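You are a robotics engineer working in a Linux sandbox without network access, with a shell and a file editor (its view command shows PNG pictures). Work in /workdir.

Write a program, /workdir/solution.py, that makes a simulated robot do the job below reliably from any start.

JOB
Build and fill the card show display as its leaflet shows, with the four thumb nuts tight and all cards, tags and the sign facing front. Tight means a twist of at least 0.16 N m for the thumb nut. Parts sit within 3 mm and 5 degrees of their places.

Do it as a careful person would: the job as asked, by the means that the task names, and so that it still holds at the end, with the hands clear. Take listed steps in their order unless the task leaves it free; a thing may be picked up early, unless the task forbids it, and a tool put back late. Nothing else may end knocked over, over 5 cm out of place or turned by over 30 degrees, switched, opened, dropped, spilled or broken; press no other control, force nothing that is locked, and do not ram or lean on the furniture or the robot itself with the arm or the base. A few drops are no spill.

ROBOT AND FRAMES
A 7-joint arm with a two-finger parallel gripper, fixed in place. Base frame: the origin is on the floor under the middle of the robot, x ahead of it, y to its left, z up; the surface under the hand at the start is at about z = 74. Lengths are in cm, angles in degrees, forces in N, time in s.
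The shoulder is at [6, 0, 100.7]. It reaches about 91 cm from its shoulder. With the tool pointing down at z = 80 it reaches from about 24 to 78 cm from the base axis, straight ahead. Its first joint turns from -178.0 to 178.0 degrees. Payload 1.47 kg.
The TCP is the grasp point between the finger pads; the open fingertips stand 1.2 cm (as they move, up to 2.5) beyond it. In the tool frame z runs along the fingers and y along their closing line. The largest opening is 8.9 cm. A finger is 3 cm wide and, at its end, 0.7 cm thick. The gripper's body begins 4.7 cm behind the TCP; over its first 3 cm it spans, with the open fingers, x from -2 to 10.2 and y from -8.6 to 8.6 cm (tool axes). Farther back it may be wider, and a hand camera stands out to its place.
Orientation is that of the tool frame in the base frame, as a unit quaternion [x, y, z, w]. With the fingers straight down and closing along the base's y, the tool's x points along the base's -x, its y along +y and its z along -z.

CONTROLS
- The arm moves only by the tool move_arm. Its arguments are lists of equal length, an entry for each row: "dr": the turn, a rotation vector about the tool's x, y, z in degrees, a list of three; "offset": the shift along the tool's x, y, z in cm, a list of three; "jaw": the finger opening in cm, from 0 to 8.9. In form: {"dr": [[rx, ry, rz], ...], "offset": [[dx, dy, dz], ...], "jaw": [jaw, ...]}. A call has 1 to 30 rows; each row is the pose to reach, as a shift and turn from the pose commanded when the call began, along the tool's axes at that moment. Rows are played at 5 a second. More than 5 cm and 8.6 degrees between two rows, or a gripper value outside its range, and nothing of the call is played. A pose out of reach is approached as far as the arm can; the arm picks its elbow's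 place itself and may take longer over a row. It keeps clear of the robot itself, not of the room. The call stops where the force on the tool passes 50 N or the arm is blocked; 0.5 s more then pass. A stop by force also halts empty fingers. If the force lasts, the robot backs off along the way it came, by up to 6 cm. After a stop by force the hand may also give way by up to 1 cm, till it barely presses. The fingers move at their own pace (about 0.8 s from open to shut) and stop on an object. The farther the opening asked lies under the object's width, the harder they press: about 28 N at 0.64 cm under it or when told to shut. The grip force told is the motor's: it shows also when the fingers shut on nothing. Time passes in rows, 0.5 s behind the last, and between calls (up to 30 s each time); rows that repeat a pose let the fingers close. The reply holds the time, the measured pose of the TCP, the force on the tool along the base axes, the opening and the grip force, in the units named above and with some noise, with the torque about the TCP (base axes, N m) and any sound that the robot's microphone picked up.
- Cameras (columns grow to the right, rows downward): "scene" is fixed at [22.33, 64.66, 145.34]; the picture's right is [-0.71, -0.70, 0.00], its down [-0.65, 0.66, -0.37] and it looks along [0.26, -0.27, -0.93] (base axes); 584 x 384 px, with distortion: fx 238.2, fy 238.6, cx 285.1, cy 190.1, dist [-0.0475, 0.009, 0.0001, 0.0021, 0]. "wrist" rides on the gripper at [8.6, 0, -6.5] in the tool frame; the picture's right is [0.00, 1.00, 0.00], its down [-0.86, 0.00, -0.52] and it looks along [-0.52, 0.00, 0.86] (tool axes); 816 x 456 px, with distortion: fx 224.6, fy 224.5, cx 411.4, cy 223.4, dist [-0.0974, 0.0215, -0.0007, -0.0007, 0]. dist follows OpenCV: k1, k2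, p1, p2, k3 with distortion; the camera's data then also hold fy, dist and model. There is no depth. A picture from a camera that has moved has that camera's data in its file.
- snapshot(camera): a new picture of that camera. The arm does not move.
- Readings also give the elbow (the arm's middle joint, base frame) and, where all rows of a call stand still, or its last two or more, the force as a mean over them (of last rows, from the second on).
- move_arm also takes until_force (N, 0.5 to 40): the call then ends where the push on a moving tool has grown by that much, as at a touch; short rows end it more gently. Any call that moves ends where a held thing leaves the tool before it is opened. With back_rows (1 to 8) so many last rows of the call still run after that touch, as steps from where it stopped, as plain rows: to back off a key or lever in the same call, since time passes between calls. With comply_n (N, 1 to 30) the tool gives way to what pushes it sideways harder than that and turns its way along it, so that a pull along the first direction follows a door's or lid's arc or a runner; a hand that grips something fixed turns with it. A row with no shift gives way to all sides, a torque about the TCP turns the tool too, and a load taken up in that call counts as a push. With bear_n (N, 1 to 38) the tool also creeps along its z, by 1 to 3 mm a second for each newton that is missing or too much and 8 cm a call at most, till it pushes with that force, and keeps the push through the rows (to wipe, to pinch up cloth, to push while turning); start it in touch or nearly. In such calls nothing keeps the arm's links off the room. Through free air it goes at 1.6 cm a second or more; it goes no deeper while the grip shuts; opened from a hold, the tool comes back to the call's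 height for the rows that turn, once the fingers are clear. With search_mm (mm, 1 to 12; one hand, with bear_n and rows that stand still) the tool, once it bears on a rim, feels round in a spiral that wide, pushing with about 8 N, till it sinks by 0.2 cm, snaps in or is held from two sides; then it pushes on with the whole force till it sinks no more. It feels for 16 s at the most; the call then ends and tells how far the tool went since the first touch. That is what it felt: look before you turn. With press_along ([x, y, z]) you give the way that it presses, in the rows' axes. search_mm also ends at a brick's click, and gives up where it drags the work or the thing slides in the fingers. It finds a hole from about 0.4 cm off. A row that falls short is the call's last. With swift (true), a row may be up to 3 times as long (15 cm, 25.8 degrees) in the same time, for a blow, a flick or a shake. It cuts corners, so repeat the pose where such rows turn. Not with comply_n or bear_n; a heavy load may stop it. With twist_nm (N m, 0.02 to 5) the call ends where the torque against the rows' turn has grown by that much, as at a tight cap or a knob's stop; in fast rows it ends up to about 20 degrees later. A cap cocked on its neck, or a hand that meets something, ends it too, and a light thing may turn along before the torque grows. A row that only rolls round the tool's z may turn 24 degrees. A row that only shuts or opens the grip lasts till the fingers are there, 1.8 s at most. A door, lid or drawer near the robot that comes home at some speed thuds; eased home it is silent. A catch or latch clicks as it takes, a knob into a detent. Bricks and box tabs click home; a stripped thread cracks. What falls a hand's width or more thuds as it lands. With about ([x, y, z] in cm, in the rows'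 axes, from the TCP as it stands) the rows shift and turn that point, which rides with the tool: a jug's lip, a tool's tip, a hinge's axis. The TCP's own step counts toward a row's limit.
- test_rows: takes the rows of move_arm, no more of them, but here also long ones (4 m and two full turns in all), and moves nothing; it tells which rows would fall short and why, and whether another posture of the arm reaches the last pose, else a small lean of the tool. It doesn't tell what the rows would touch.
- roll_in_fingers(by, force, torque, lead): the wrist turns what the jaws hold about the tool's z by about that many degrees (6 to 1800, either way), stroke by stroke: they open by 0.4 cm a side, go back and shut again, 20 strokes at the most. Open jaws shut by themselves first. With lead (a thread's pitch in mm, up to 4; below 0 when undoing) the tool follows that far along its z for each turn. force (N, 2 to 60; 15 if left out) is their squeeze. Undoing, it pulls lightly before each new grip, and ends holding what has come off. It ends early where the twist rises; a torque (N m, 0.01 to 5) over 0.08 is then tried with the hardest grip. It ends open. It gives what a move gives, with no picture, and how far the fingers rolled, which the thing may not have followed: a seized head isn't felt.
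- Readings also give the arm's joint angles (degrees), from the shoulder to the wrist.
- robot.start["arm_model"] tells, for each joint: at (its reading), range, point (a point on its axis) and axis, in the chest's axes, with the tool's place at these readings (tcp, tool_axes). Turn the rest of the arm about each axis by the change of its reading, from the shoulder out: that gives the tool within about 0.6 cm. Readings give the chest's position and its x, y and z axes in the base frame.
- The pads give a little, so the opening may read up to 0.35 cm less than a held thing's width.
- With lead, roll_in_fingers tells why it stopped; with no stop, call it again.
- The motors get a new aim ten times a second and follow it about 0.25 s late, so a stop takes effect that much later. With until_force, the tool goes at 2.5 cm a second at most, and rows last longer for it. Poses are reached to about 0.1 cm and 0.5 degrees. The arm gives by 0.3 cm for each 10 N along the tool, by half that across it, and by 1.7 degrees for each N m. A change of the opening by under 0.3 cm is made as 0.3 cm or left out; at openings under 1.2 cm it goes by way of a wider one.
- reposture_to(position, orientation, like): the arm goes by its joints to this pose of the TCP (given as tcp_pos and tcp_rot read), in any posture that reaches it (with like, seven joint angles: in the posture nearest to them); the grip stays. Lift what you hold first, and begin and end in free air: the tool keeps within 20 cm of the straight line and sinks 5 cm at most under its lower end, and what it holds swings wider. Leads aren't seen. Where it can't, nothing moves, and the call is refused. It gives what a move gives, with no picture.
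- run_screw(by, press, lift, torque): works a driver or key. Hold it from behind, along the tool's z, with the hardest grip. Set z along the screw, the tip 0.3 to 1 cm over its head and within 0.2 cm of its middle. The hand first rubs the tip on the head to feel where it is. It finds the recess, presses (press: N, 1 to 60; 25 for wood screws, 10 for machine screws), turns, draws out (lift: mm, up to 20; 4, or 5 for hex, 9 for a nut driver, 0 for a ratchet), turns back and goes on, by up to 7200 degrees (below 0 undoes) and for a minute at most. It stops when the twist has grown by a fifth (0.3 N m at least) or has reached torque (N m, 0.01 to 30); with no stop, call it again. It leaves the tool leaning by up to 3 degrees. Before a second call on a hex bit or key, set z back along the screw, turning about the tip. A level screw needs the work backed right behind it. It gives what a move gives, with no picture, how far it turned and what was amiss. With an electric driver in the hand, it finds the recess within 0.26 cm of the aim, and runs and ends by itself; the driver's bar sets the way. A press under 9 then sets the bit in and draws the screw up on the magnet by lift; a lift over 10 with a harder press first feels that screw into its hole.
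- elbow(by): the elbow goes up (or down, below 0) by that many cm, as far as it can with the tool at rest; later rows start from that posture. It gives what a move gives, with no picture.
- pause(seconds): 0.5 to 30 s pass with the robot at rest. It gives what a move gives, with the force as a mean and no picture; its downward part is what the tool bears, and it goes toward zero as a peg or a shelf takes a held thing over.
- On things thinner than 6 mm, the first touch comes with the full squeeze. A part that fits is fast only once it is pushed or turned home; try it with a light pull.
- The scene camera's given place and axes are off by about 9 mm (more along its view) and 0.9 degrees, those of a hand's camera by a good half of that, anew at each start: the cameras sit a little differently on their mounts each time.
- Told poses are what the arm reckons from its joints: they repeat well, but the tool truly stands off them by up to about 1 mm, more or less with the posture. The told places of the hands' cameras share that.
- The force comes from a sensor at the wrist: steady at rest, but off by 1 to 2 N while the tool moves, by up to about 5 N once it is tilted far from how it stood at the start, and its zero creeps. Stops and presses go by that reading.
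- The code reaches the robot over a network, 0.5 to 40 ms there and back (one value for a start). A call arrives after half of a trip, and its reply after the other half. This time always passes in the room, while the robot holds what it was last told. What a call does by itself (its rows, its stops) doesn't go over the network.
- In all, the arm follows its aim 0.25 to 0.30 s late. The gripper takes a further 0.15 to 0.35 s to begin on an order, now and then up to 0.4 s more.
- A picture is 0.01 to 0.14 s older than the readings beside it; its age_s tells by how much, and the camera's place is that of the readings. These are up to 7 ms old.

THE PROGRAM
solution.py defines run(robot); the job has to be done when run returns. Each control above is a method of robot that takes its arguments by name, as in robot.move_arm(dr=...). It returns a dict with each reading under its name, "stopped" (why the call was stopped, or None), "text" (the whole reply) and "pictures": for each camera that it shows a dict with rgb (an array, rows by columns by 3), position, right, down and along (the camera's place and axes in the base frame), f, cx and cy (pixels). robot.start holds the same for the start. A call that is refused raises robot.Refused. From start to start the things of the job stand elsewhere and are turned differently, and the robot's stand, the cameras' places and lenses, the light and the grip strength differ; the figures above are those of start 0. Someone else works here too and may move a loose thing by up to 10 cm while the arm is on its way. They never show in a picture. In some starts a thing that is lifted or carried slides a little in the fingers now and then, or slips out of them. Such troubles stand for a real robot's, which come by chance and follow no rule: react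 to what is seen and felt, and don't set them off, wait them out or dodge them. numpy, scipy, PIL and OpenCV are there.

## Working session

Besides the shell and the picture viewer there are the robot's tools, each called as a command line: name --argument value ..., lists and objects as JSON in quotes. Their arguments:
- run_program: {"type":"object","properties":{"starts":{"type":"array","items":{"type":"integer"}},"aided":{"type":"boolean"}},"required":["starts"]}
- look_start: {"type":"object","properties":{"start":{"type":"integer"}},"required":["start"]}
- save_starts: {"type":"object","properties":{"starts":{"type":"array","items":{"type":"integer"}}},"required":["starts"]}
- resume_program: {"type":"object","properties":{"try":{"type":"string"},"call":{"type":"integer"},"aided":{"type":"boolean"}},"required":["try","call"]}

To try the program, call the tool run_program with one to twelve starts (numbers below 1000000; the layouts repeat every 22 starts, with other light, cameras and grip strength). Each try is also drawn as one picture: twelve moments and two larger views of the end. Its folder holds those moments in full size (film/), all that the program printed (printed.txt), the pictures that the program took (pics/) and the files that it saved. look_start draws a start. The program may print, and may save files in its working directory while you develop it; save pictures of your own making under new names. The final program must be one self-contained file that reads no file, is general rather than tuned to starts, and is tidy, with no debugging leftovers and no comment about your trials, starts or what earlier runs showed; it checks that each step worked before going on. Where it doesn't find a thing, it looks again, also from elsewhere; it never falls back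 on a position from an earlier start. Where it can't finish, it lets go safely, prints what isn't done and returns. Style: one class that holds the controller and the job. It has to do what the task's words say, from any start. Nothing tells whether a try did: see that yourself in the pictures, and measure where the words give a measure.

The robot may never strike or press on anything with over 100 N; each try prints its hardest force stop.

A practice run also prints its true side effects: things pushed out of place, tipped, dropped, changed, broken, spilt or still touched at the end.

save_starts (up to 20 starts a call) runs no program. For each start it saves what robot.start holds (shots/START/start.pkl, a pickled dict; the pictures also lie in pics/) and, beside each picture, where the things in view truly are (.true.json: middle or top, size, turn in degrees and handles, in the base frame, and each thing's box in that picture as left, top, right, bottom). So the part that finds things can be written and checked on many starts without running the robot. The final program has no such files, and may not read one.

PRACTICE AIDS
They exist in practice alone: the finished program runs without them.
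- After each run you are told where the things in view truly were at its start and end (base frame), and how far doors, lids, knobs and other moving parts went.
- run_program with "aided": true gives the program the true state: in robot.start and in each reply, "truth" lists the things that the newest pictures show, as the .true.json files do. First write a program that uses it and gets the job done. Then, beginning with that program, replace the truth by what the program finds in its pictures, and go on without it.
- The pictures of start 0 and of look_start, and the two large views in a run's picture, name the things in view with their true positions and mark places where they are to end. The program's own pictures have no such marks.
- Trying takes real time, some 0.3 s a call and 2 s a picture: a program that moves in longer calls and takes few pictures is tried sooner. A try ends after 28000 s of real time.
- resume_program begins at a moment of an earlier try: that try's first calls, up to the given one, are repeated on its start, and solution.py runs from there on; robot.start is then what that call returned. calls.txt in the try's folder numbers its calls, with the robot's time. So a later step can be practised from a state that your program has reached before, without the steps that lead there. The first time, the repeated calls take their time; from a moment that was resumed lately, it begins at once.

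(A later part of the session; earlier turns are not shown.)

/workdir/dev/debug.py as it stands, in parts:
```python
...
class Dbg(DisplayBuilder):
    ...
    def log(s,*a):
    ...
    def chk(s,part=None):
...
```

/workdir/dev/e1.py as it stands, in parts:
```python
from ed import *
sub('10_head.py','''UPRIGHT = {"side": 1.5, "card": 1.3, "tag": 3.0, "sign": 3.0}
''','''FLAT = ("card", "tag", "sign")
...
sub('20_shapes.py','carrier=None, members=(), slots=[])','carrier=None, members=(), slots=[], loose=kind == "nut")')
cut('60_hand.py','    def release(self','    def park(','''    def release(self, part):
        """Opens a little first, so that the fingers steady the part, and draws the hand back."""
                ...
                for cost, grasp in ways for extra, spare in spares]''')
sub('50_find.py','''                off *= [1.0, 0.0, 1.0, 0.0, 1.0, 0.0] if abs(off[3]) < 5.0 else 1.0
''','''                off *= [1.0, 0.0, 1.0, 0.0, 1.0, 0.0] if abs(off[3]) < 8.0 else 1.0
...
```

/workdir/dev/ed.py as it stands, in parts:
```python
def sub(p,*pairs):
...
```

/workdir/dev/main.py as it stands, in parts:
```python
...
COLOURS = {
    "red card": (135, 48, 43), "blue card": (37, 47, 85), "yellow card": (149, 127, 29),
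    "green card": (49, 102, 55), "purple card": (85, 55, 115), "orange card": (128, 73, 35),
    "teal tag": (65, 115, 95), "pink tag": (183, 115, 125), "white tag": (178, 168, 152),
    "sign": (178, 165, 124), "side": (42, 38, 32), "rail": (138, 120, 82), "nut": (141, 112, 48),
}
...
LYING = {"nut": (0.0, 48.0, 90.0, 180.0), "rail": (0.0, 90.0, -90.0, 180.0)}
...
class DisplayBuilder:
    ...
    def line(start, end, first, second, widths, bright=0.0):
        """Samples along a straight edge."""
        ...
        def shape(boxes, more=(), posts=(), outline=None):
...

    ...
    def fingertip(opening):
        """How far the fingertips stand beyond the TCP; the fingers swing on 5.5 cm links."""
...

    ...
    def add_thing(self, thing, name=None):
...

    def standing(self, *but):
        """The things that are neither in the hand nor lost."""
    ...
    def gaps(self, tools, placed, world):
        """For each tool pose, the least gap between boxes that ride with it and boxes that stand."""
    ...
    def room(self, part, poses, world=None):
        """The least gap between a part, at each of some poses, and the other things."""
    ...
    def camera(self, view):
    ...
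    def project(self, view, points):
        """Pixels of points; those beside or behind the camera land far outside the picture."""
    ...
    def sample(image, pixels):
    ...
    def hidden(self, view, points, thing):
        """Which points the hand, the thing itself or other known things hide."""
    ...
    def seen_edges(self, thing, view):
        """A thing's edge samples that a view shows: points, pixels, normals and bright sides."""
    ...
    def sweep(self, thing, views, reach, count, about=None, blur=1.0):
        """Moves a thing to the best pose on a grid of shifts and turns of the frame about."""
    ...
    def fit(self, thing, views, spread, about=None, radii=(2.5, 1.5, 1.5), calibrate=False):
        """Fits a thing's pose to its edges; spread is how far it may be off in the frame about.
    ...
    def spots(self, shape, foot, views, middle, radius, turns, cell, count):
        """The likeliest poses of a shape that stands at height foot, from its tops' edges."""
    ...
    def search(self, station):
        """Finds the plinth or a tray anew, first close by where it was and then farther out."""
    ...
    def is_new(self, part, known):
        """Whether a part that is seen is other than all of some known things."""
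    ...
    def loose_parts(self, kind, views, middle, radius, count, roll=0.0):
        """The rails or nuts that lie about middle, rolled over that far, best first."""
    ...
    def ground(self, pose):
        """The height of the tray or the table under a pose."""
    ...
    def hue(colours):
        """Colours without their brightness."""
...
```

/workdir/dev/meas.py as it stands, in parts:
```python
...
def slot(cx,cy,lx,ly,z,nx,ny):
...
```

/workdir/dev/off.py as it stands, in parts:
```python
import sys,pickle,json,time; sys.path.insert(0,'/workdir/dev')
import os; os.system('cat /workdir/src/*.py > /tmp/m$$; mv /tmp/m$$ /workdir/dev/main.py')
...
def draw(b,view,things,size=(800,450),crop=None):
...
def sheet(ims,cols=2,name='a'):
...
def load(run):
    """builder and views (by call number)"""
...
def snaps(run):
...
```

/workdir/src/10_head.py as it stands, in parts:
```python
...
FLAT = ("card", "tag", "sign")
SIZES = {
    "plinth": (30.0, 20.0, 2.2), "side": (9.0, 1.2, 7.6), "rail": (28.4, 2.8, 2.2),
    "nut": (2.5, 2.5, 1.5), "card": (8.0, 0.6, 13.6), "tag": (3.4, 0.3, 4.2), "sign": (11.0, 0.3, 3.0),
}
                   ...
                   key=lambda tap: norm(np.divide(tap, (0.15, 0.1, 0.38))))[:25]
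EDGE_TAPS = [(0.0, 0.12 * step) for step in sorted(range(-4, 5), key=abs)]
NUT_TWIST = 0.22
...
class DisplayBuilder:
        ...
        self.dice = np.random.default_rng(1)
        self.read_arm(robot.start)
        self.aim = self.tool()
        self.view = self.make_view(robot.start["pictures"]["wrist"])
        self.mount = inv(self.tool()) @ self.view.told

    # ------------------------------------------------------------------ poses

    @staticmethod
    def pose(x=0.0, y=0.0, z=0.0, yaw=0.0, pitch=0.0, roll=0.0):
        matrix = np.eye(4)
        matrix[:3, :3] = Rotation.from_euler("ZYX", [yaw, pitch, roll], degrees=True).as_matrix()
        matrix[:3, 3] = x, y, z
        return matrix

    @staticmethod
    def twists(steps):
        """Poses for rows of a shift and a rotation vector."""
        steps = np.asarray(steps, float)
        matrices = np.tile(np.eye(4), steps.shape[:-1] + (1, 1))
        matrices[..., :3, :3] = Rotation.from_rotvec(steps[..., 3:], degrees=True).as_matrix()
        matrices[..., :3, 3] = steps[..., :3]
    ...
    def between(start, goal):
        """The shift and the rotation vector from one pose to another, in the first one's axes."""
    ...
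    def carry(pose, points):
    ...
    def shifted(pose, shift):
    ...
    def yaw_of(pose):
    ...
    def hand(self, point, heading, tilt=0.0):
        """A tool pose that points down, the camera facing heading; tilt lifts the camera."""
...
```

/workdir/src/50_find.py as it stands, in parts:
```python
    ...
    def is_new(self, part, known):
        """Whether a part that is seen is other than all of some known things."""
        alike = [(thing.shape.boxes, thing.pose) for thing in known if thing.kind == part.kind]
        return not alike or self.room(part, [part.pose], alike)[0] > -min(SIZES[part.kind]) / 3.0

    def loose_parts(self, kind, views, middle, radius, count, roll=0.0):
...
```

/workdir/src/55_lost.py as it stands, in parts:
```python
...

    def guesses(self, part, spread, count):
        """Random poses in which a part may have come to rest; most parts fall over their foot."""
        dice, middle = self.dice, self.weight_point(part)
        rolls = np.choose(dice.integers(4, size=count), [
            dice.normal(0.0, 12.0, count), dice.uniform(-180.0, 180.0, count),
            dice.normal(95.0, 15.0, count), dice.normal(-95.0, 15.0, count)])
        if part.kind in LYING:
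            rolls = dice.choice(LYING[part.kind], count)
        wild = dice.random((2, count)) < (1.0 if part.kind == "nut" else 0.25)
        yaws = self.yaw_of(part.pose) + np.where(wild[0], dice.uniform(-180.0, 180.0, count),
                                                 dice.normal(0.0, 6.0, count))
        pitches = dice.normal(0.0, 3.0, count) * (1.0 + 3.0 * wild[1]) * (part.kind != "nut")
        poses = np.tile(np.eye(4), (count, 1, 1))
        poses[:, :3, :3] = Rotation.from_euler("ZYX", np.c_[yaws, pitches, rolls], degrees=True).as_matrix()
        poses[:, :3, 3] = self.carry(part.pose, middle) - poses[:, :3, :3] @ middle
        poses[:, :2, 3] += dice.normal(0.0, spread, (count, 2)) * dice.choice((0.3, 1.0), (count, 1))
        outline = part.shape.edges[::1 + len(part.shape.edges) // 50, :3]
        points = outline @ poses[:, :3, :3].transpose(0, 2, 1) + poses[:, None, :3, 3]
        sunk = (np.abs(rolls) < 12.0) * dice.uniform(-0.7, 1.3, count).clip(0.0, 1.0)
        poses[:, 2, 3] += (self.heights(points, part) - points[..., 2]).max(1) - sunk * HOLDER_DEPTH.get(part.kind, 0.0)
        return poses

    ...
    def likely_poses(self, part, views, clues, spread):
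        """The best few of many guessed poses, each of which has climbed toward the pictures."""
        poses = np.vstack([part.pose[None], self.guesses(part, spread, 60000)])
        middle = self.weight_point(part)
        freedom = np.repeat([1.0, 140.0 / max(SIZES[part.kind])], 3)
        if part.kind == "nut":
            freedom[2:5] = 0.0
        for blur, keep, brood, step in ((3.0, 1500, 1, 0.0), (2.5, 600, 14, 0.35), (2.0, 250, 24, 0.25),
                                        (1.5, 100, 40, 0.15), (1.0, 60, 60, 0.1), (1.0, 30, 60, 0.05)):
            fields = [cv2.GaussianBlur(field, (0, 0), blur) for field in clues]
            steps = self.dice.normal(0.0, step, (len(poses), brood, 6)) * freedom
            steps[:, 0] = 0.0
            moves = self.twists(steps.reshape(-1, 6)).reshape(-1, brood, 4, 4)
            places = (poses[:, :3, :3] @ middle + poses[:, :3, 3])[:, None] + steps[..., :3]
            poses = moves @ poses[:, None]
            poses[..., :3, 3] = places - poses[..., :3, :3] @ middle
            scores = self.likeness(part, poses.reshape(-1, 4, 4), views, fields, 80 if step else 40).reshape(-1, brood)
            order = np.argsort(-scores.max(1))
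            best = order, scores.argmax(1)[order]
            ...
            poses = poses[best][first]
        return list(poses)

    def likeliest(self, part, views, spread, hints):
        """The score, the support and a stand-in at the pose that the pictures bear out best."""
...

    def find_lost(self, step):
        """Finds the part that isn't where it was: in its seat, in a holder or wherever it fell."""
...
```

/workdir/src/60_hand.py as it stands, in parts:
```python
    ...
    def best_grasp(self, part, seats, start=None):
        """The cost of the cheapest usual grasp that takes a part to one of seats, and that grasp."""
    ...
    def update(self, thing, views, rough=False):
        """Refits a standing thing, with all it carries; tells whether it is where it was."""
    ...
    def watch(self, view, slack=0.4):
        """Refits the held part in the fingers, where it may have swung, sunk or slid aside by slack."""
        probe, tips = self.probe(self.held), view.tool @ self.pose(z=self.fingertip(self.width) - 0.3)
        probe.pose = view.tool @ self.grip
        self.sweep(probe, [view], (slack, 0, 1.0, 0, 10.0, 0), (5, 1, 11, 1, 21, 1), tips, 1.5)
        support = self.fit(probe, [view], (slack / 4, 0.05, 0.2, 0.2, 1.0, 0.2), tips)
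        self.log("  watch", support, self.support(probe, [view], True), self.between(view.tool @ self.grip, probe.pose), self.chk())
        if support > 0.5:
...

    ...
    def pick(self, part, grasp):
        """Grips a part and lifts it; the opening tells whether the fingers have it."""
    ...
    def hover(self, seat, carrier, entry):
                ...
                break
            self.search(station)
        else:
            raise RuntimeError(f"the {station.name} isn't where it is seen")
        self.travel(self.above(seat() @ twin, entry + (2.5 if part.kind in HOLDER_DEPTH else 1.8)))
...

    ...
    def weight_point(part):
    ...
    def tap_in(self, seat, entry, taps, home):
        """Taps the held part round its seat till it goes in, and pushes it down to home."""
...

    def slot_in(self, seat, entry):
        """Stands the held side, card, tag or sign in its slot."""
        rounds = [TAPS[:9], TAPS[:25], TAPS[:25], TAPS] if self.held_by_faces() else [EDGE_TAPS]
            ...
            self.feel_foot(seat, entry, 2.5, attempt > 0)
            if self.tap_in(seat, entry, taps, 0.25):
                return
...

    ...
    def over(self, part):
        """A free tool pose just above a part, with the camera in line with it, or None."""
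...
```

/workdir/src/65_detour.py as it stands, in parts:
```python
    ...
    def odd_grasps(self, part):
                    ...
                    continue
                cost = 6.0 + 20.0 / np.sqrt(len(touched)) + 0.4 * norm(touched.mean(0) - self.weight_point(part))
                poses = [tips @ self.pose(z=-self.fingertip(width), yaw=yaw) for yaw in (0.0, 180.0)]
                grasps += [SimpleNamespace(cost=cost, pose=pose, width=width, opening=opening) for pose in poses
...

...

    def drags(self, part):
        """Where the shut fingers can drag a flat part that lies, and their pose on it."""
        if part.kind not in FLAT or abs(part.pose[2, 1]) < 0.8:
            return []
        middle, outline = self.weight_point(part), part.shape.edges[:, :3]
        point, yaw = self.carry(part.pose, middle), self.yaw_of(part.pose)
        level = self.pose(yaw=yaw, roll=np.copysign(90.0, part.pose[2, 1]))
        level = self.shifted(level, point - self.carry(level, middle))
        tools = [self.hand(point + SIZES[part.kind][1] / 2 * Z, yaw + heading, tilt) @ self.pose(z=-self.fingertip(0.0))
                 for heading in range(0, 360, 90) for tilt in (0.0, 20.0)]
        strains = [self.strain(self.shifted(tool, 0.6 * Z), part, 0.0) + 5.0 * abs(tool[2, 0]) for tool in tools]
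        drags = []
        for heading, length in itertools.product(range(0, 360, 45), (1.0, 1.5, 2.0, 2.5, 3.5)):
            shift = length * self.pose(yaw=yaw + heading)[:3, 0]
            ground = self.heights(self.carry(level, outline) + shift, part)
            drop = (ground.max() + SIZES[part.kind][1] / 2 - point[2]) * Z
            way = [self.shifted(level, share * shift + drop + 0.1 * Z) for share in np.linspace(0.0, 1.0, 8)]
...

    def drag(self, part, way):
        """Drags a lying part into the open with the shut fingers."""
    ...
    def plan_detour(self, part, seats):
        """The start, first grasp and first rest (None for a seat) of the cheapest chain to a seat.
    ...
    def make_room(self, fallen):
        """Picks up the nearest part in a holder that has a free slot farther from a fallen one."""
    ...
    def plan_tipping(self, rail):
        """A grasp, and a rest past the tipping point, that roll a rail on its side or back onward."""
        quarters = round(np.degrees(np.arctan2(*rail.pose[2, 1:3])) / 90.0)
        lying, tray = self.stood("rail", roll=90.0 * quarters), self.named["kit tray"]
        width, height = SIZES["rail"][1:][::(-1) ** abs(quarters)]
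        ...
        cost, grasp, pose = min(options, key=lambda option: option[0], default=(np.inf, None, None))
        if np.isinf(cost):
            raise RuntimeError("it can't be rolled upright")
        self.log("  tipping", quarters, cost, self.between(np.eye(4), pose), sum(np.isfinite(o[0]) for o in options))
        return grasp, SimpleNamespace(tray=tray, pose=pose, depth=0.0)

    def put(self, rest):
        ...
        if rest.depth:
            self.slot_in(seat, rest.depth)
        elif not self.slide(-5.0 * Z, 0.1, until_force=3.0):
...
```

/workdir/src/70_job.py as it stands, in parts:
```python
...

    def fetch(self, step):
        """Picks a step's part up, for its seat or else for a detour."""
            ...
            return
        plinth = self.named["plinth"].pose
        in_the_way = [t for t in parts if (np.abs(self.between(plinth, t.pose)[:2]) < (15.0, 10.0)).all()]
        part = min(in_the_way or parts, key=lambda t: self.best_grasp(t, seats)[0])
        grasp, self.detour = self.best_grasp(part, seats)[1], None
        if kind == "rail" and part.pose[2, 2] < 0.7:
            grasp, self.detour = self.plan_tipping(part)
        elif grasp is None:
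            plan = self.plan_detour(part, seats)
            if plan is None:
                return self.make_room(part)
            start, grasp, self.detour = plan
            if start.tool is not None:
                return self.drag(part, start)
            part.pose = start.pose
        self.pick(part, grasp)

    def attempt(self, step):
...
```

View /workdir/view/a.png

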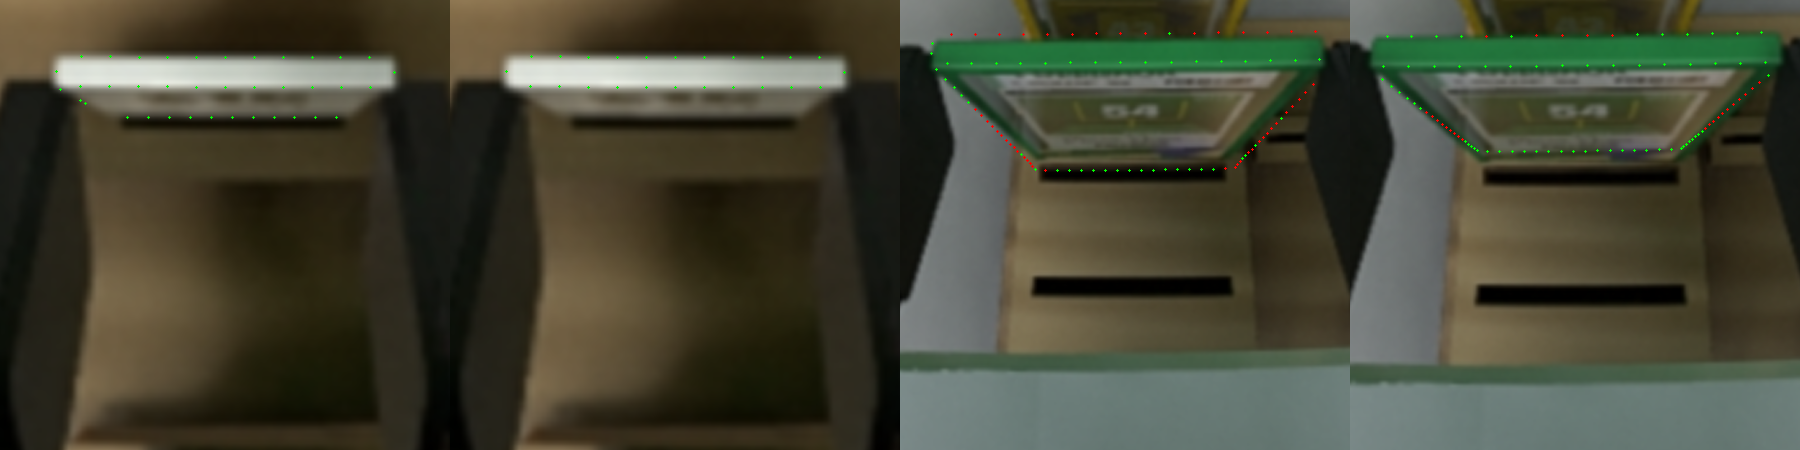

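```bash
cd /workdir; cat dev/ed.py; cp -r src dev/src_037; cat > /tmp/e.py <<'E'
import sys; sys.path.insert(0,'/workdir/dev')
from ed import *
sub('10_head.py','sorted(range(-4, 5), key=abs)]','sorted(range(-8, 9), key=abs)]')
sub('60_hand.py','''        probe, tips = self.probe(self.held), view.tool @ self.pose(z=self.fingertip(self.width) - 0.3)
        probe.pose = view.tool @ self.grip
        self.sweep(probe, [view], (slack, 0, 1.0, 0, 10.0, 0), (5, 1, 11, 1, 21, 1), tips, 1.5)
        support = self.fit(probe, [view], (slack / 4, 0.05, 0.2, 0.2, 1.0, 0.2), tips)
''','''        tips = view.tool @ self.pose(z=self.fingertip(self.width) - 0.3)
        probe, kept = self.probe(self.held), self.probe(self.held)
        probe.pose = kept.pose = view.tool @ self.grip
        self.sweep(probe, [view], (slack, 0, 1.0, 0, 10.0, 0), (5, 1, 11, 1, 21, 1), tips, 1.5)
        support, least = (self.fit(one, [view], (slack / 4, 0.05, 0.2, 0.2, 1.0, 0.2), tips) for one in (probe, kept))
        if self.held.kind != "rail" and support < least + 0.15:
            probe, support = kept, least
''')
sub('60_hand.py','''    def slot_in(self, seat, entry):
        """Stands the held side, card, tag or sign in its slot."""''','''    def slot_in(self, seat, entry, home=0.25):
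        """Stands the held side, card, tag or sign in its slot, at least as low as home."""''')
sub('60_hand.py','if self.tap_in(seat, entry, taps, 0.25):','if self.tap_in(seat, entry, taps, home):')
sub('65_detour.py','self.slot_in(seat, rest.depth)','self.slot_in(seat, rest.depth, rest.depth - 0.5)')
sub('65_detour.py','''                cost = 6.0 + 20.0 / np.sqrt(len(touched)) + 0.4 * norm(touched.mean(0) - self.weight_point(part))
''','''                lever = norm(touched.mean(0) - self.weight_point(part))
                if part.kind == "rail" and lever > 4.0:
                    continue
                cost = 6.0 + 20.0 / np.sqrt(len(touched)) + 0.4 * lever
''')
sub('65_detour.py','''        """Where the shut fingers can drag a flat part that lies, and their pose on it."""
        if part.kind not in FLAT or abs(part.pose[2, 1]) < 0.8:
            return []
        middle, outline = self.weight_point(part), part.shape.edges[:, :3]
        point, yaw = self.carry(part.pose, middle), self.yaw_of(part.pose)
        level = self.pose(yaw=yaw, roll=np.copysign(90.0, part.pose[2, 1]))
        level = self.shifted(level, point - self.carry(level, middle))
        tools = [self.hand(point + SIZES[part.kind][1] / 2 * Z, yaw + heading, tilt) @ self.pose(z=-self.fingertip(0.0))
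''','''        """Where the shut fingers can drag a part that lies low and level, and their pose on it."""
        quarters = self.quarters(part)
        height = SIZES[part.kind][2 - quarters % 2]
        if height > 2.3 or np.abs(part.pose[2, 1:3]).max() < 0.8:
            return []
        middle, outline = self.weight_point(part), part.shape.edges[:, :3]
        point, yaw = self.carry(part.pose, middle), self.yaw_of(part.pose)
        level = self.pose(yaw=yaw, roll=90.0 * quarters)
        level = self.shifted(level, point - self.carry(level, middle))
        tools = [self.hand(point + height / 2 * Z, yaw + heading, tilt) @ self.pose(z=-self.fingertip(0.0))
''')
sub('65_detour.py','(1.0, 1.5, 2.0, 2.5, 3.5)):','(1.0, 1.5, 2.0, 2.5, 3.5, 5.0)):')
sub('65_detour.py','drop = (ground.max() + SIZES[part.kind][1] / 2 - point[2]) * Z','drop = (ground.max() + height / 2 - point[2]) * Z')
sub('65_detour.py','''    def drags(self, part):''','''    @staticmethod
    def quarters(part):
        """By how many quarter turns a part lies rolled over."""
        return round(np.degrees(np.arctan2(*part.pose[2, 1:3])) / 90.0)

    def drags(self, part):''')
sub('65_detour.py','''        quarters = round(np.degrees(np.arctan2(*rail.pose[2, 1:3])) / 90.0)
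''','''        quarters = self.quarters(rail)
''')
sub('65_detour.py','''        """A grasp, and a rest past the tipping point, that roll a rail on its side or back onward."""''','''        """A start, a grasp and a rest past the tipping point that roll a rail onward, or None."""''')
sub('65_detour.py','''        if np.isinf(cost):
            raise RuntimeError("it can't be rolled upright")
''','''        if np.isinf(cost):
            return None
''')
sub('65_detour.py','''        return grasp, SimpleNamespace(tray=tray, pose=pose, depth=0.0)''','''        return SimpleNamespace(pose=rail.pose, tool=None), grasp, SimpleNamespace(tray=tray, pose=pose, depth=0.0)''')
sub('70_job.py','''        plinth = self.named["plinth"].pose
        in_the_way = [t for t in parts if (np.abs(self.between(plinth, t.pose)[:2]) < (15.0, 10.0)).all()]
        part = min(in_the_way or parts, key=lambda t: self.best_grasp(t, seats)[0])
        grasp, self.detour = self.best_grasp(part, seats)[1], None
        if kind == "rail" and part.pose[2, 2] < 0.7:
            grasp, self.detour = self.plan_tipping(part)
        elif grasp is None:
            plan = self.plan_detour(part, seats)
            if plan is None:
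                return self.make_room(part)
            start, grasp, self.detour = plan
            if start.tool is not None:
                return self.drag(part, start)
            part.pose = start.pose
        self.pick(part, grasp)
''','''        parts.sort(key=lambda part: (not self.in_the_way(part), self.best_grasp(part, seats)[0]))
        for part in parts:
            grasp, self.detour = self.best_grasp(part, seats)[1], None
            if grasp is not None:
                return self.pick(part, grasp)
            rolled = kind == "rail" and part.pose[2, 2] < 0.7
            plan = self.plan_tipping(part) if rolled else self.plan_detour(part, seats)
            if plan is not None:
                start, grasp, self.detour = plan
                if start.tool is not None:
                    return self.drag(part, start)
                part.pose = start.pose
                return self.pick(part, grasp)
        self.make_room(parts[0])
''')
sub('70_job.py','''    def fetch(self, step):''','''    def in_the_way(self, part):
        """Whether a loose part has come to lie on the plinth or on another part."""
        height = self.carry(part.pose, self.weight_point(part))[2] - self.ground(part.pose)
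        on_plinth = (np.abs(self.between(self.named["plinth"].pose, part.pose)[:2]) < (15.0, 10.0)).all()
        return part.carrier is None and (on_plinth or height > 2.0)

    def fetch(self, step):''')
sub('55_lost.py','''    def find_lost(self, step):''','''    def recount(self, views, point):
        """Makes sure of the loose rails and nuts near a point, which a falling part may have pushed."""
        for kind in ("rail", "nut"):
            near = [t for t in self.standing() if t.kind == kind and t.carrier is None
                    and norm(t.pose[:2, 3] - point[:2]) < 8.0 + SIZES[kind][0] / 2]
            gone = [t for t in near if self.support(t, views) < 0.5 and not self.update(t, views, rough=True)]
            self.things = [t for t in self.things if all(t is not other for other in gone)]
            for part in self.loose_parts(kind, views, point, 24.0, len(gone)) if gone else ():
                self.log("  recount", kind, self.chk(part))
                self.add_thing(part)

    def find_lost(self, step):''')
sub('55_lost.py','''                    self.search(station)
            tray, slots''','''                    self.search(station)
            self.recount(views, point)
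            tray, slots''')
E
python3 /tmp/e.py; cat > /tmp/a.py <<'E'
import sys; sys.path.insert(0,'/workdir/dev')
from off import *
V=[]
for b,v in snaps('037_start153'):
    if v.n in (228,231,234): V.append(v)
    if v.n==234: break
part=b.lost; point=np.r_[part.pose[:2,3],76]
print(point,[(t.kind,t.pose[:3,3]) for t in b.things if t.kind=='rail'])
b.recount(V,point)
print([(t.kind,t.pose[:3,3],b.yaw_of(t.pose)) for t in b.things if t.kind=='rail'])
sh=b.shapes['rail']
for foot in (.9,0,2.6):
    print(foot,[(p[:2,3].round(1).tolist(),round(b.yaw_of(p))) for p in b.spots(sh,b.table+foot,V,point,22,range(0,180,3),.3,6)])
for i in range(3):
    t=time.time(); s,su,p=b.likeliest(part,V,5.0,[]); print(s,su,b.carry(p.pose,b.weight_point(p)),b.yaw_of(p.pose),time.time()-t)
E
python3 /tmp/a.py
```

```text
def sub(p,*pairs):
    p='/workdir/src/'+p if '/' not in p else p
    s=open(p).read()
    for a,b in zip(pairs[::2],pairs[1::2]):
        assert a in s,(p,a)
        s=s.replace(a,b)
    open(p,'w').write(s)
def cut(p,start,end,new):
    p='/workdir/src/'+p if '/' not in p else p
    s=open(p).read(); a=s.index(start); b=s.index(end,a+1) if end else len(s)
    open(p,'w').write(s[:a]+new+s[b:])
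[59.37 20.43 76.  ] [('rail', array([59.37, 20.43, 89.71])), ('rail', array([64.43, 11.55, 74.98]))]
  update rail 0.19 0.09 [ 0.15  0.39  0.08 17.34 -4.21 -1.79]
loose rail [0.78 0.78 0.42 0.39 0.39 0.38 0.38 0.2 ]
  recount rail 
[('rail', array([59.37, 20.43, 89.71]), np.float64(86.5949131131128)), ('rail', array([63.73, 16.08, 74.95]), np.float64(63.10635433350541))]
0.9 [([63.7, 16.1], 63), ([66.4, 13.7], 33), ([67.6, 14.6], 33), ([65.2, 12.2], 36), ([63.4, 11.9], 33), ([67.6, 12.5], 39)]
0 [([67.0, 14.0], 33), ([63.7, 16.1], 63), ([66.1, 12.5], 33), ([67.9, 12.2], 39), ([68.2, 14.9], 33), ([64.9, 11.6], 36)]
2.6 [([66.1, 13.7], 33), ([64.0, 16.7], 63), ([62.8, 11.6], 33), ([63.1, 15.2], 63), ([63.7, 13.1], 33), ([67.6, 14.6], 33)]
  likeliest 1.06/0.70/14 0.74/0.47/166 0.59/0.27/89 0.59/0.35/92 0.56/0.27/91
1.0576686667052053 0.7015151515151515 [64.71 13.08 78.11] 31.25414297164008 4.3467841148376465
  likeliest 1.46/0.95/14 1.46/0.94/15 0.99/0.56/12 0.90/0.56/14 0.60/0.27/88
1.46343326096988 0.9480916030534351 [66.16 13.95 77.84] 31.208873981925194 4.329028844833374
  likeliest 0.57/0.25/89 0.55/0.30/89 0.51/0.27/173 0.50/0.21/87 0.50/0.25/92
0.5675106536754466 0.24874371859296482 [63.91 15.23 79.31] 31.217780135117415 4.335473537445068
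```

```bash
cd /workdir; cat > /tmp/e.py <<'E'
import sys; sys.path.insert(0,'/workdir/dev')
from ed import *
sub('55_lost.py','''    def guesses(self, part, spread, count):
        """Random poses in which a part may have come to rest; most parts fall over their foot."""
        dice, middle = self.dice, self.weight_point(part)
''','''    def guesses(self, part, near, spread, count):
        """Random poses in which a part may have come to rest near a pose; most parts fall over their foot."""
        dice, middle = self.dice, self.weight_point(part)
''','''            rolls = dice.choice(LYING[part.kind], count)
''','''            rolls = dice.choice(LYING[part.kind], count) + dice.normal(0.0, 8.0, count) * (part.kind == "rail")
''','yaws = self.yaw_of(part.pose) + np','yaws = self.yaw_of(near) + np','poses[:, :3, 3] = self.carry(part.pose, middle) - poses','poses[:, :3, 3] = self.carry(near, middle) - poses',
'''        poses = np.vstack([part.pose[None], self.guesses(part, spread, 60000)])
        middle = self.weight_point(part)
''','''        poses, middle = [part.pose[None], self.guesses(part, part.pose, spread, 60000)], self.weight_point(part)
        if part.kind == "rail":
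            poses += [self.guesses(part, spot, 1.5, 5000) for spot in self.spots(
                part.shape, self.table + 1.5, views, part.pose[:3, 3], 3.0 * spread, range(0, 180, 3), 0.3, 6)]
        poses = np.vstack(poses)
''')
E
python3 /tmp/e.py; python3 /tmp/a.py | tail -6; cat > /tmp/b.py <<'E'
import sys; sys.path.insert(0,'/workdir/dev')
from off import *
V=[]
for b,v in snaps('037_start155'):
    if 1887<b.now['clock']<1942: V.append(v)
    if b.now['clock']>1940: break
print(len(V)); part=b.lost
s,su,p=b.likeliest(part,V[-7:-3],14.0,[]); print(s,su,b.carry(p.pose,b.weight_point(p)))
print([round(b.support(p,[v]),2) for v in V],[len(b.seen_edges(p,v)[0]) for v in V],b.is_new(p,b.standing()), b.room(p,[p.pose],[(t.shape.boxes,t.pose) for t in b.standing() if t.kind=='card']))
q=b.probe(p); print(b.fit(q,V[-3:],(.3,.3,.2,5,5,6),b.pose(*b.carry(p.pose,b.weight_point(p))),(3,2,1.5,1.5)),b.between(p.pose,q.pose),b.is_new(q,b.standing()))
sheet([draw(b,v,[p],(600,400)) for v in V[-6:]],3)
E
python3 /tmp/b.py
```

```text
  likeliest 1.51/0.95/14 1.49/0.95/14 1.49/0.96/14 1.48/0.95/14 1.46/0.95/14
1.5101148987541857 0.9511450381679389 [66.16 13.94 77.84] 31.20672267119026 5.0756213665008545
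  likeliest 1.51/0.96/14 1.50/0.95/14 1.49/0.94/14 1.49/0.95/14 1.47/0.95/15
1.509272946023722 0.9557251908396946 [66.17 13.94 77.84] 31.208162614889897 5.532951593399048
  likeliest 1.49/0.95/14 1.47/0.95/14 1.47/0.95/14 1.47/0.95/14 0.14/0.08/0
1.488975773019387 0.9496951219512195 [66.16 13.95 77.84] 31.21282536952259 5.3350443840026855
8
  likeliest 1.09/0.77/80 1.03/0.74/98 1.03/0.74/98 0.85/0.55/67 0.33/0.28/0
1.093789595999662 0.7666666666666667 [ 8.03 70.06 77.77]
[np.float64(0.87), np.float64(0.64), np.float64(0.92), np.float64(0.74), np.float64(0.78), np.float64(0.84), np.float64(0.65), np.float64(0.63)] [46, 50, 48, 42, 40, 50, 49, 46] True [-0.16]
0.8551724137931035 [ 0.04 -0.08  0.05  0.1   0.09  1.63] False
```

View /workdir/view/a.png

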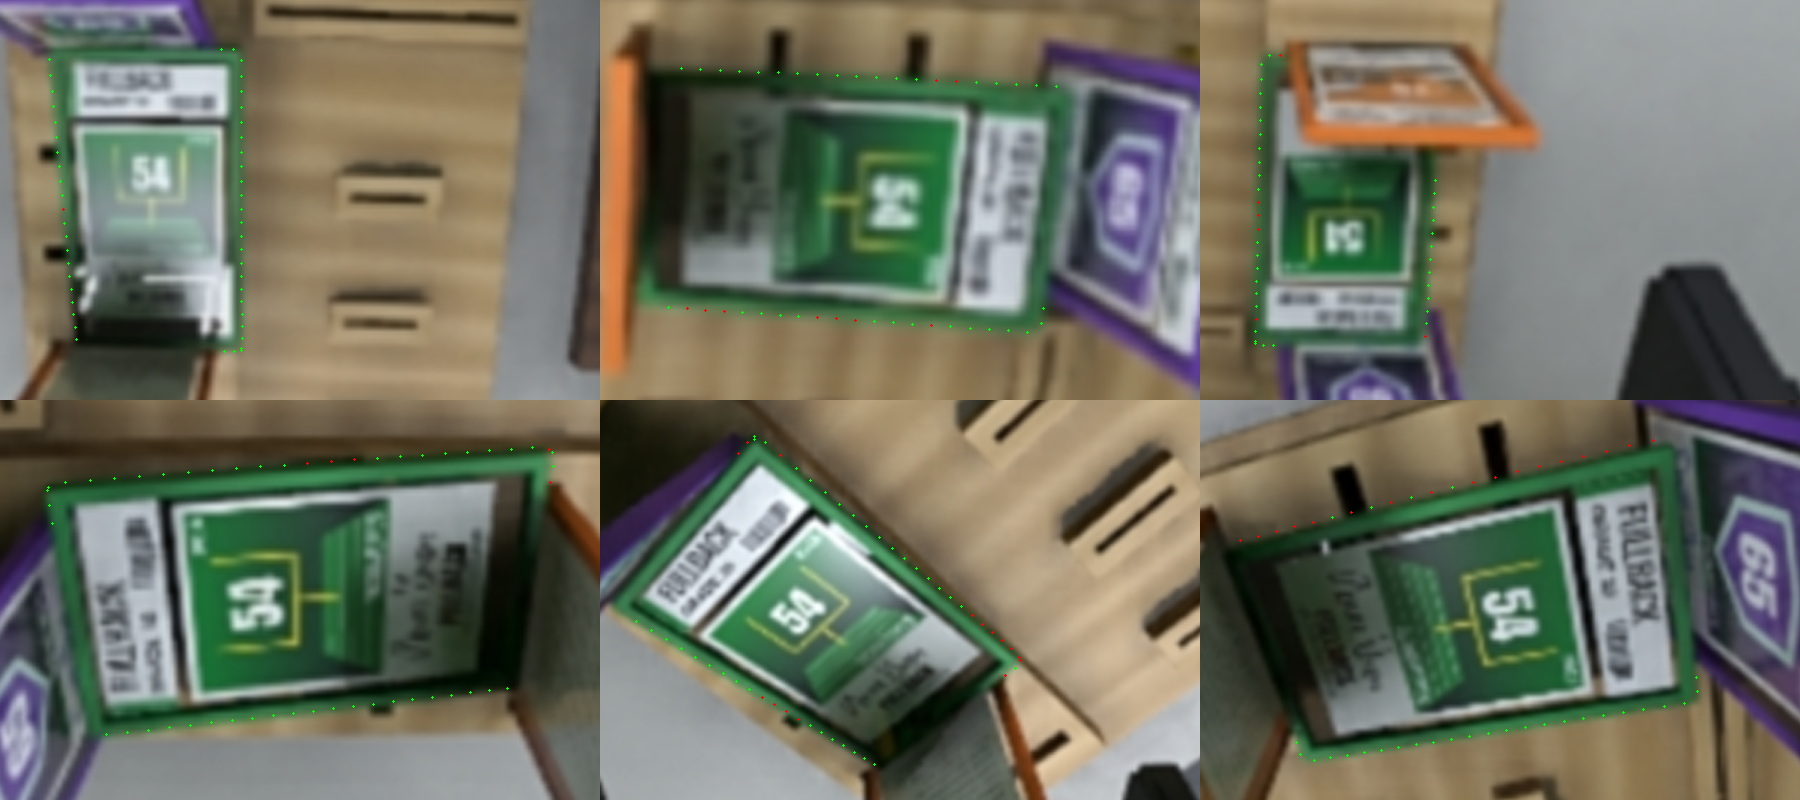

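```bash
cd /workdir; cat > /tmp/e.py <<'E'
import sys; sys.path.insert(0,'/workdir/dev')
from ed import *
sub('50_find.py','''        """Whether a part that is seen is other than all of some known things."""''','''        """Whether a part that is seen is other than all of some known things: its core lies in none."""''',
'''        return not alike or self.room(part, [part.pose], alike)[0] > -min(SIZES[part.kind]) / 3.0
''','''        core = (part.shape.boxes + part.shape.boxes.mean(1, keepdims=True)) / 2
        return not alike or self.gaps([part.pose], [(core, np.eye(4))], alike)[0] > 0.0
''')
E
python3 /tmp/e.py; cat > /tmp/c.py <<'E'
import sys; sys.path.insert(0,'/workdir/dev')
from off import *
from multiprocessing import Pool
import glob
levels=np.linspace(.08,.92,29)
def job(run):
    out=[]
    for b,v in snaps(run):
        for t in b.things:
            if t.kind in FLAT and t is not b.held and t is not b.lost and (t.name or t.kind=='sign') and b.mount_error[0,3]!=0:
                L,T,H=SIZES[t.kind]
                s=b.carry(inv(t.pose),b.camera(v)[:3,3])-H/2*Z
                if norm(s)>45 or abs(s[1])/norm(s)<.2: continue
                P=b.carry(t.pose,np.stack(np.broadcast_arrays(np.linspace(-.35,.35,40)*L,np.sign(s[1])*T/2,levels[:,None]*H),-1))
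                uv=b.project(v,P)
                sh=~(b.hidden(v,P[:,::4].reshape(-1,3),t).reshape(len(levels),-1).any(1)|~((uv>2)&(uv<[814,454])).all((1,2)))
                if sh.sum()<5: continue
                tt=[x for x in v.truth or [] if norm(np.array(x['centre'])-b.carry(t.pose,b.weight_point(t)))<.6]
                if tt and abs(tt[0]['tilt']-np.degrees(np.arccos(min(1,t.pose[2,2]))))>10: continue
                out.append(dict(run=run,n=v.n,kind=t.kind,name=t.name,s=s,sh=sh,uv=uv[[0,0,-1,-1],[0,-1,0,-1]],im=b.sample(v.image,uv).astype(np.float16),up=t.pose[2,2],tr=bool(tt)))
    return out
runs=[r.split('/')[-1] for r in sorted(glob.glob('/workdir/runs/037*')+glob.glob('/workdir/runs/033*'))]
with Pool(4) as p: R=sum(p.map(job,runs),[])
pickle.dump(R,open('/tmp/faces.pkl','wb')); print(len(R))
E
nproc; time python3 /tmp/c.py
```

```text
2
7751
real	0m35.388s
user	1m0.314s
sys	0m4.447s
```

```bash
cd /workdir; cat > /tmp/d.py <<'E'
import sys; sys.path.insert(0,'/workdir/dev')
from off import *
R=pickle.load(open('/tmp/faces.pkl','rb')); levels=np.linspace(.08,.92,29); D=DisplayBuilder
def feats(r):
    im=r['im'].astype(np.float32)
    grey=np.log(im.mean(2)+10); ink=np.minimum(1,(grey-cv2.blur(grey,(15,1))).std(1)/.08)
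    tint=norm(D.hue(im),axis=2).mean(1)
    return ink,tint,grey.mean(1)
W,H=1800,800; can=np.full((H,W,3),255,np.uint8)
for r in R:
    r['q']=abs(r['s'][1])/norm(r['s'])**2*224  # px per cm, foreshortened
cols=[('card',-1),('card',1),('tag',-1),('tag',1),('sign',-1),('sign',1)]
for c,(k,sg) in enumerate(cols):
    S=[r for r in R if r['kind']==k and np.sign(r['s'][1])==sg and r['q']>4]
    print(k,sg,len(S))
    for r in [S[i] for i in np.random.default_rng(0).permutation(len(S))[:60]]:
        ink,tint,g=feats(r); col=COLOURS[r['name'] or 'sign'][::-1]
        for row,f in enumerate((ink,tint/.6)):
            pts=np.c_[c*300+10+levels*280,row*400+380-np.clip(f,0,1.1)*330][r['sh']]
            cv2.polylines(can,[pts.astype(np.int32)],False,col,1,cv2.LINE_AA)
    for x in np.arange(0,1.01,.1): cv2.line(can,(int(c*300+10+x*280),385),(int(c*300+10+x*280),395),(0,0,0))
cv2.imwrite('/workdir/view/a.png',can)
E
python3 /tmp/d.py
```

```text
card -1 877
card 1 177
tag -1 825
tag 1 415
sign -1 155
sign 1 58
```

View /workdir/view/a.png

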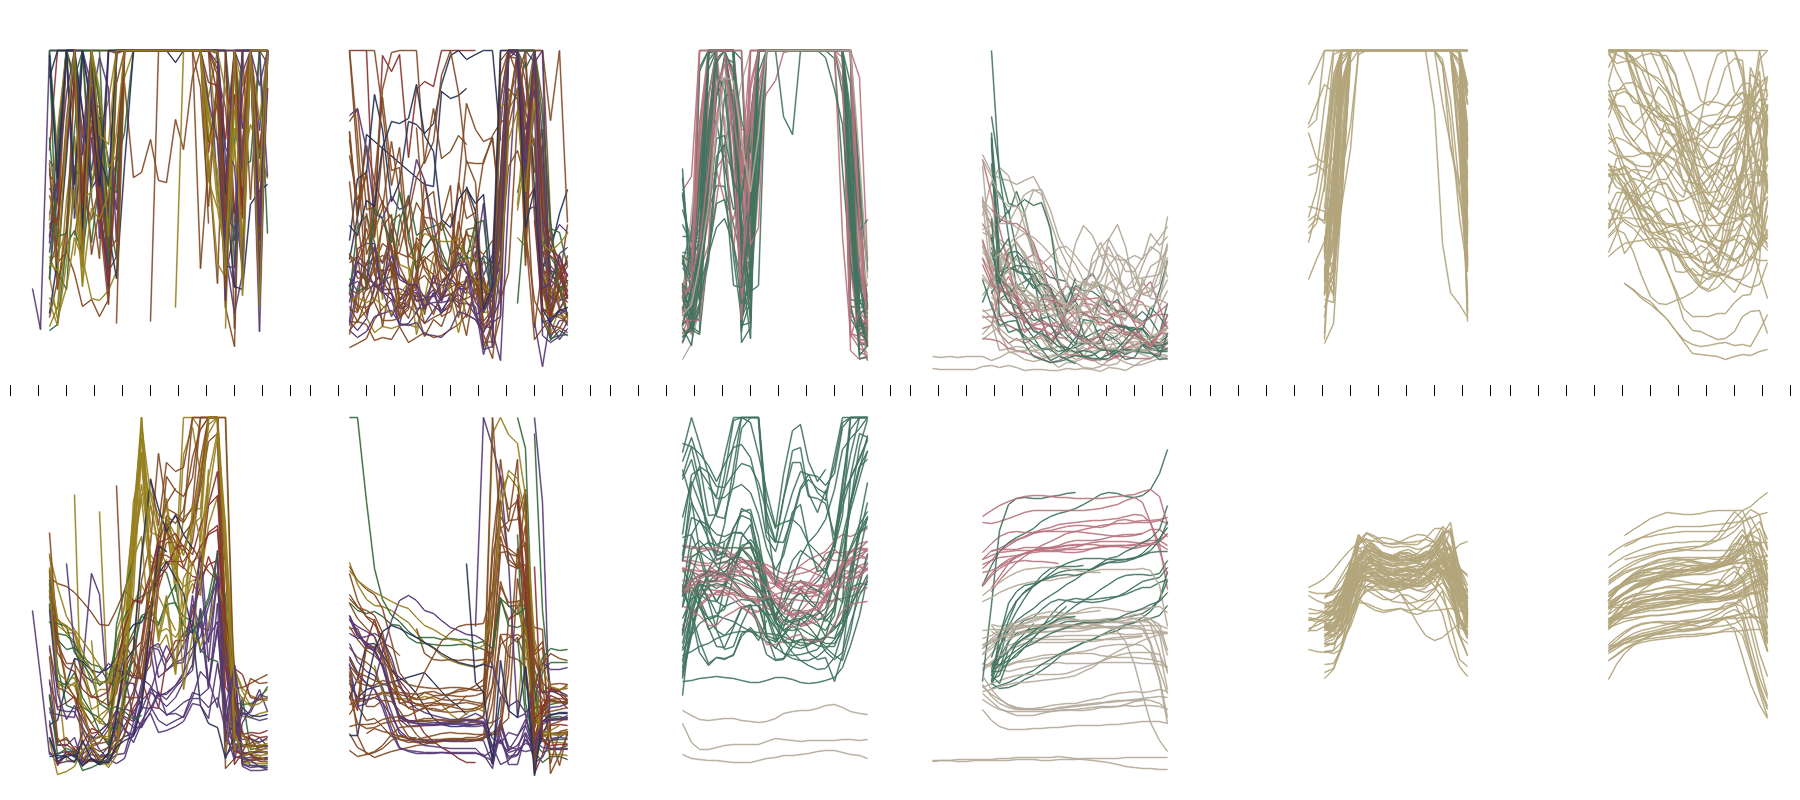

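```bash
cd /workdir; cat > /tmp/d.py <<'E'
import sys; sys.path.insert(0,'/workdir/dev')
from off import *
R=pickle.load(open('/tmp/faces.pkl','rb')); levels=np.linspace(.08,.92,29); D=DisplayBuilder
PR={"tag": ((0.35, 0.87), (0.0, 0.0)), "sign": ((0.48, 0.9), (0.0, 0.0)), "card": ((0.15, 0.95), (0.68, 0.8))}
TI=((.38,.79),(.66,.79))
def mis(r,back,flip,sc):
    im=r['im'].astype(np.float32); sh=r['sh']; lv=1-levels if flip else levels
    grey=np.log(im.mean(2)+10); ink=np.minimum(1,(grey-cv2.blur(grey,(15,1))).std(1)/sc)
    lo,hi=PR[r['kind']][back]; m=(sh*(ink-(lo<lv)*(lv<hi))**2).mean()
    if r['kind']=='card':
        t=norm(D.hue(im),axis=2).mean(1); t=t-t[sh].min(); t=np.minimum(1,t/max(.12,.6*t[sh].max()))
        lo,hi=TI[back]; m+=(sh*(t-(lo<lv)*(lv<hi))**2).mean()
    return m
for r in R: r['q']=abs(r['s'][1])/norm(r['s'])**2*224; r['o']=abs(r['s'][1])/norm(r['s'])
for sc in (.08,.12,.16):
  print('scale',sc)
  for k in FLAT:
    for back in (0,1):
        for lo,hi in ((1.5,3),(3,5),(5,99)):
            S=[r for r in R if r['kind']==k and int(r['s'][1]>0)==back and lo<r['q']<hi][::2][:200]
            if len(S)<5: continue
            M=np.array([[mis(r,back^a,f,sc) for a,f in ((0,0),(0,1),(1,0),(1,1))] for r in S]); M=M[:,1:]-M[:,:1]
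            print(' ',k,'back' if back else 'front',lo,len(S),' flip',np.percentile(M[:,0],[2,10,50]),' face',np.percentile(M[:,1:].min(1),[2,10,50]))
E
python3 /tmp/d.py
```

```text
scale 0.08
  card front 1.5 178  flip [-0.19 -0.1   0.12]  face [-0.11  0.03  0.46]
  card front 3 200  flip [-0.12  0.03  0.25]  face [-0.    0.22  0.6 ]
  card front 5 200  flip [-0.07  0.03  0.27]  face [0.08 0.12 0.6 ]
  card back 1.5 200  flip [-0.21 -0.12  0.06]  face [-0.54 -0.39 -0.01]
  card back 3 200  flip [-0.17 -0.09  0.09]  face [-0.6  -0.29  0.02]
  card back 5 13  flip [-0.16 -0.08  0.27]  face [-0.51 -0.29  0.29]
  tag front 1.5 200  flip [-0.09 -0.05  0.09]  face [-0.34 -0.26  0.01]
  tag front 3 200  flip [0.04 0.22 0.29]  face [0.07 0.24 0.43]
  tag front 5 200  flip [0.   0.12 0.28]  face [0.07 0.27 0.49]
  tag back 1.5 200  flip [0. 0. 0.]  face [-0.04  0.04  0.2 ]
  tag back 3 200  flip [0. 0. 0.]  face [0.03 0.08 0.21]
  tag back 5 72  flip [0. 0. 0.]  face [0.05 0.11 0.22]
  sign front 1.5 56  flip [-0.09  0.04  0.35]  face [-0.1   0.03  0.38]
  sign front 3 53  flip [0.33 0.36 0.41]  face [0.41 0.44 0.48]
  sign front 5 53  flip [0.23 0.34 0.44]  face [0.33 0.46 0.48]
  sign back 1.5 57  flip [0. 0. 0.]  face [-0.48 -0.41 -0.1 ]
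  sign back 3 6  flip [0. 0. 0.]  face [-0.05 -0.03  0.03]
  sign back 5 28  flip [0. 0. 0.]  face [-0.42 -0.29 -0.16]
scale 0.12
  card front 1.5 178  flip [-0.18 -0.11  0.12]  face [-0.26 -0.15  0.18]
  card front 3 200  flip [-0.12  0.03  0.23]  face [-0.11  0.13  0.39]
  card front 5 200  flip [-0.07  0.03  0.27]  face [0.01 0.07 0.51]
  card back 1.5 200  flip [-0.22 -0.11  0.06]  face [-0.28 -0.2   0.12]
  card back 3 200  flip [-0.16 -0.08  0.08]  face [-0.35 -0.1   0.11]
  card back 5 13  flip [-0.11 -0.03  0.26]  face [-0.26 -0.03  0.48]
  tag front 1.5 200  flip [-0.12 -0.09  0.01]  face [-0.44 -0.38 -0.2 ]
  tag front 3 200  flip [0.01 0.14 0.28]  face [-0.13  0.01  0.27]
  tag front 5 200  flip [0.04 0.14 0.29]  face [-0.    0.19  0.43]
  tag back 1.5 200  flip [0. 0. 0.]  face [0.   0.18 0.28]
  tag back 3 200  flip [0. 0. 0.]  face [0.14 0.19 0.28]
  tag back 5 72  flip [0. 0. 0.]  face [0.13 0.21 0.29]
  sign front 1.5 56  flip [-0.18 -0.09  0.22]  face [-0.22 -0.14  0.19]
  sign front 3 53  flip [0.29 0.36 0.43]  face [0.27 0.34 0.44]
  sign front 5 53  flip [0.25 0.4  0.47]  face [0.28 0.44 0.47]
  sign back 1.5 57  flip [0. 0. 0.]  face [-0.39 -0.22  0.  ]
  sign back 3 6  flip [0. 0. 0.]  face [0.01 0.03 0.07]
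  sign back 5 28  flip [0. 0. 0.]  face [-0.16 -0.12 -0.  ]
scale 0.16
  card front 1.5 178  flip [-0.18 -0.11  0.11]  face [-0.38 -0.26  0.03]
  card front 3 200  flip [-0.14  0.    0.2 ]  face [-0.22 -0.02  0.23]
  card front 5 200  flip [-0.08  0.03  0.26]  face [-0.04  0.03  0.4 ]
  card back 1.5 200  flip [-0.23 -0.13  0.05]  face [-0.17 -0.08  0.2 ]
  card back 3 200  flip [-0.17 -0.09  0.07]  face [-0.24 -0.01  0.2 ]
  card back 5 13  flip [-0.08 -0.    0.24]  face [-0.15  0.03  0.58]
  tag front 1.5 200  flip [-0.14 -0.12 -0.04]  face [-0.48 -0.44 -0.3 ]
  tag front 3 200  flip [-0.04  0.06  0.21]  face [-0.25 -0.14  0.12]
  tag front 5 200  flip [0.05 0.13 0.29]  face [-0.03  0.1   0.36]
  tag back 1.5 200  flip [0. 0. 0.]  face [0.   0.23 0.32]
  tag back 3 200  flip [0. 0. 0.]  face [0.21 0.25 0.32]
  tag back 5 72  flip [0. 0. 0.]  face [0.19 0.26 0.32]
  sign front 1.5 56  flip [-0.22 -0.15  0.08]  face [-0.29 -0.22  0.03]
  sign front 3 53  flip [0.14 0.2  0.38]  face [0.09 0.15 0.35]
  sign front 5 53  flip [0.24 0.4  0.47]  face [0.24 0.37 0.45]
  sign back 1.5 57  flip [0. 0. 0.]  face [-0.25 -0.09  0.03]
  sign back 3 6  flip [0. 0. 0.]  face [0.05 0.05 0.08]
  sign back 5 28  flip [0. 0. 0.]  face [-0.06 -0.04  0.05]
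```

```bash
cd /workdir; sed -i '/^for sc in/,$d' /tmp/d.py; cat /tmp/d.py > /tmp/d2.py; cat >> /tmp/d2.py <<'E'
can=np.zeros((900,1800,3),np.uint8)
for row,(k,back,col) in enumerate((('card',0,0),('card',1,0),('card',1,1),('sign',1,1),('tag',0,0))):
    S=[r for r in R if r['kind']==k and int(r['s'][1]>0)==back and r['q']>3]
    M=np.array([[mis(r,back^a,f,.12) for a,f in ((0,0),(0,1),(1,0),(1,1))] for r in S]); M=M[:,1:]-M[:,:1]
    m=M[:,0] if col==0 else M[:,1:].min(1)
    o=np.argsort(m)
    for i,j in enumerate(o[:len(o)//10:max(1,len(o)//140)][:14]):
        r=S[j]; im=np.clip(r['im'].astype(np.float32),0,255); im[~r['sh']]=(0,0,160)
        can[row*180:row*180+145,i*128:i*128+120]=cv2.resize(im[::-1,:,::-1].astype(np.uint8),(120,145),interpolation=cv2.INTER_NEAREST)
        cv2.putText(can,'%.2f o%.2f q%.0f'%(m[j],r['o'],r['q']),(i*128,row*180+162),0,.42,(255,255,255))
cv2.imwrite('/workdir/view/a.png',can)
E
python3 /tmp/d2.py
```

```text
(no output)
```

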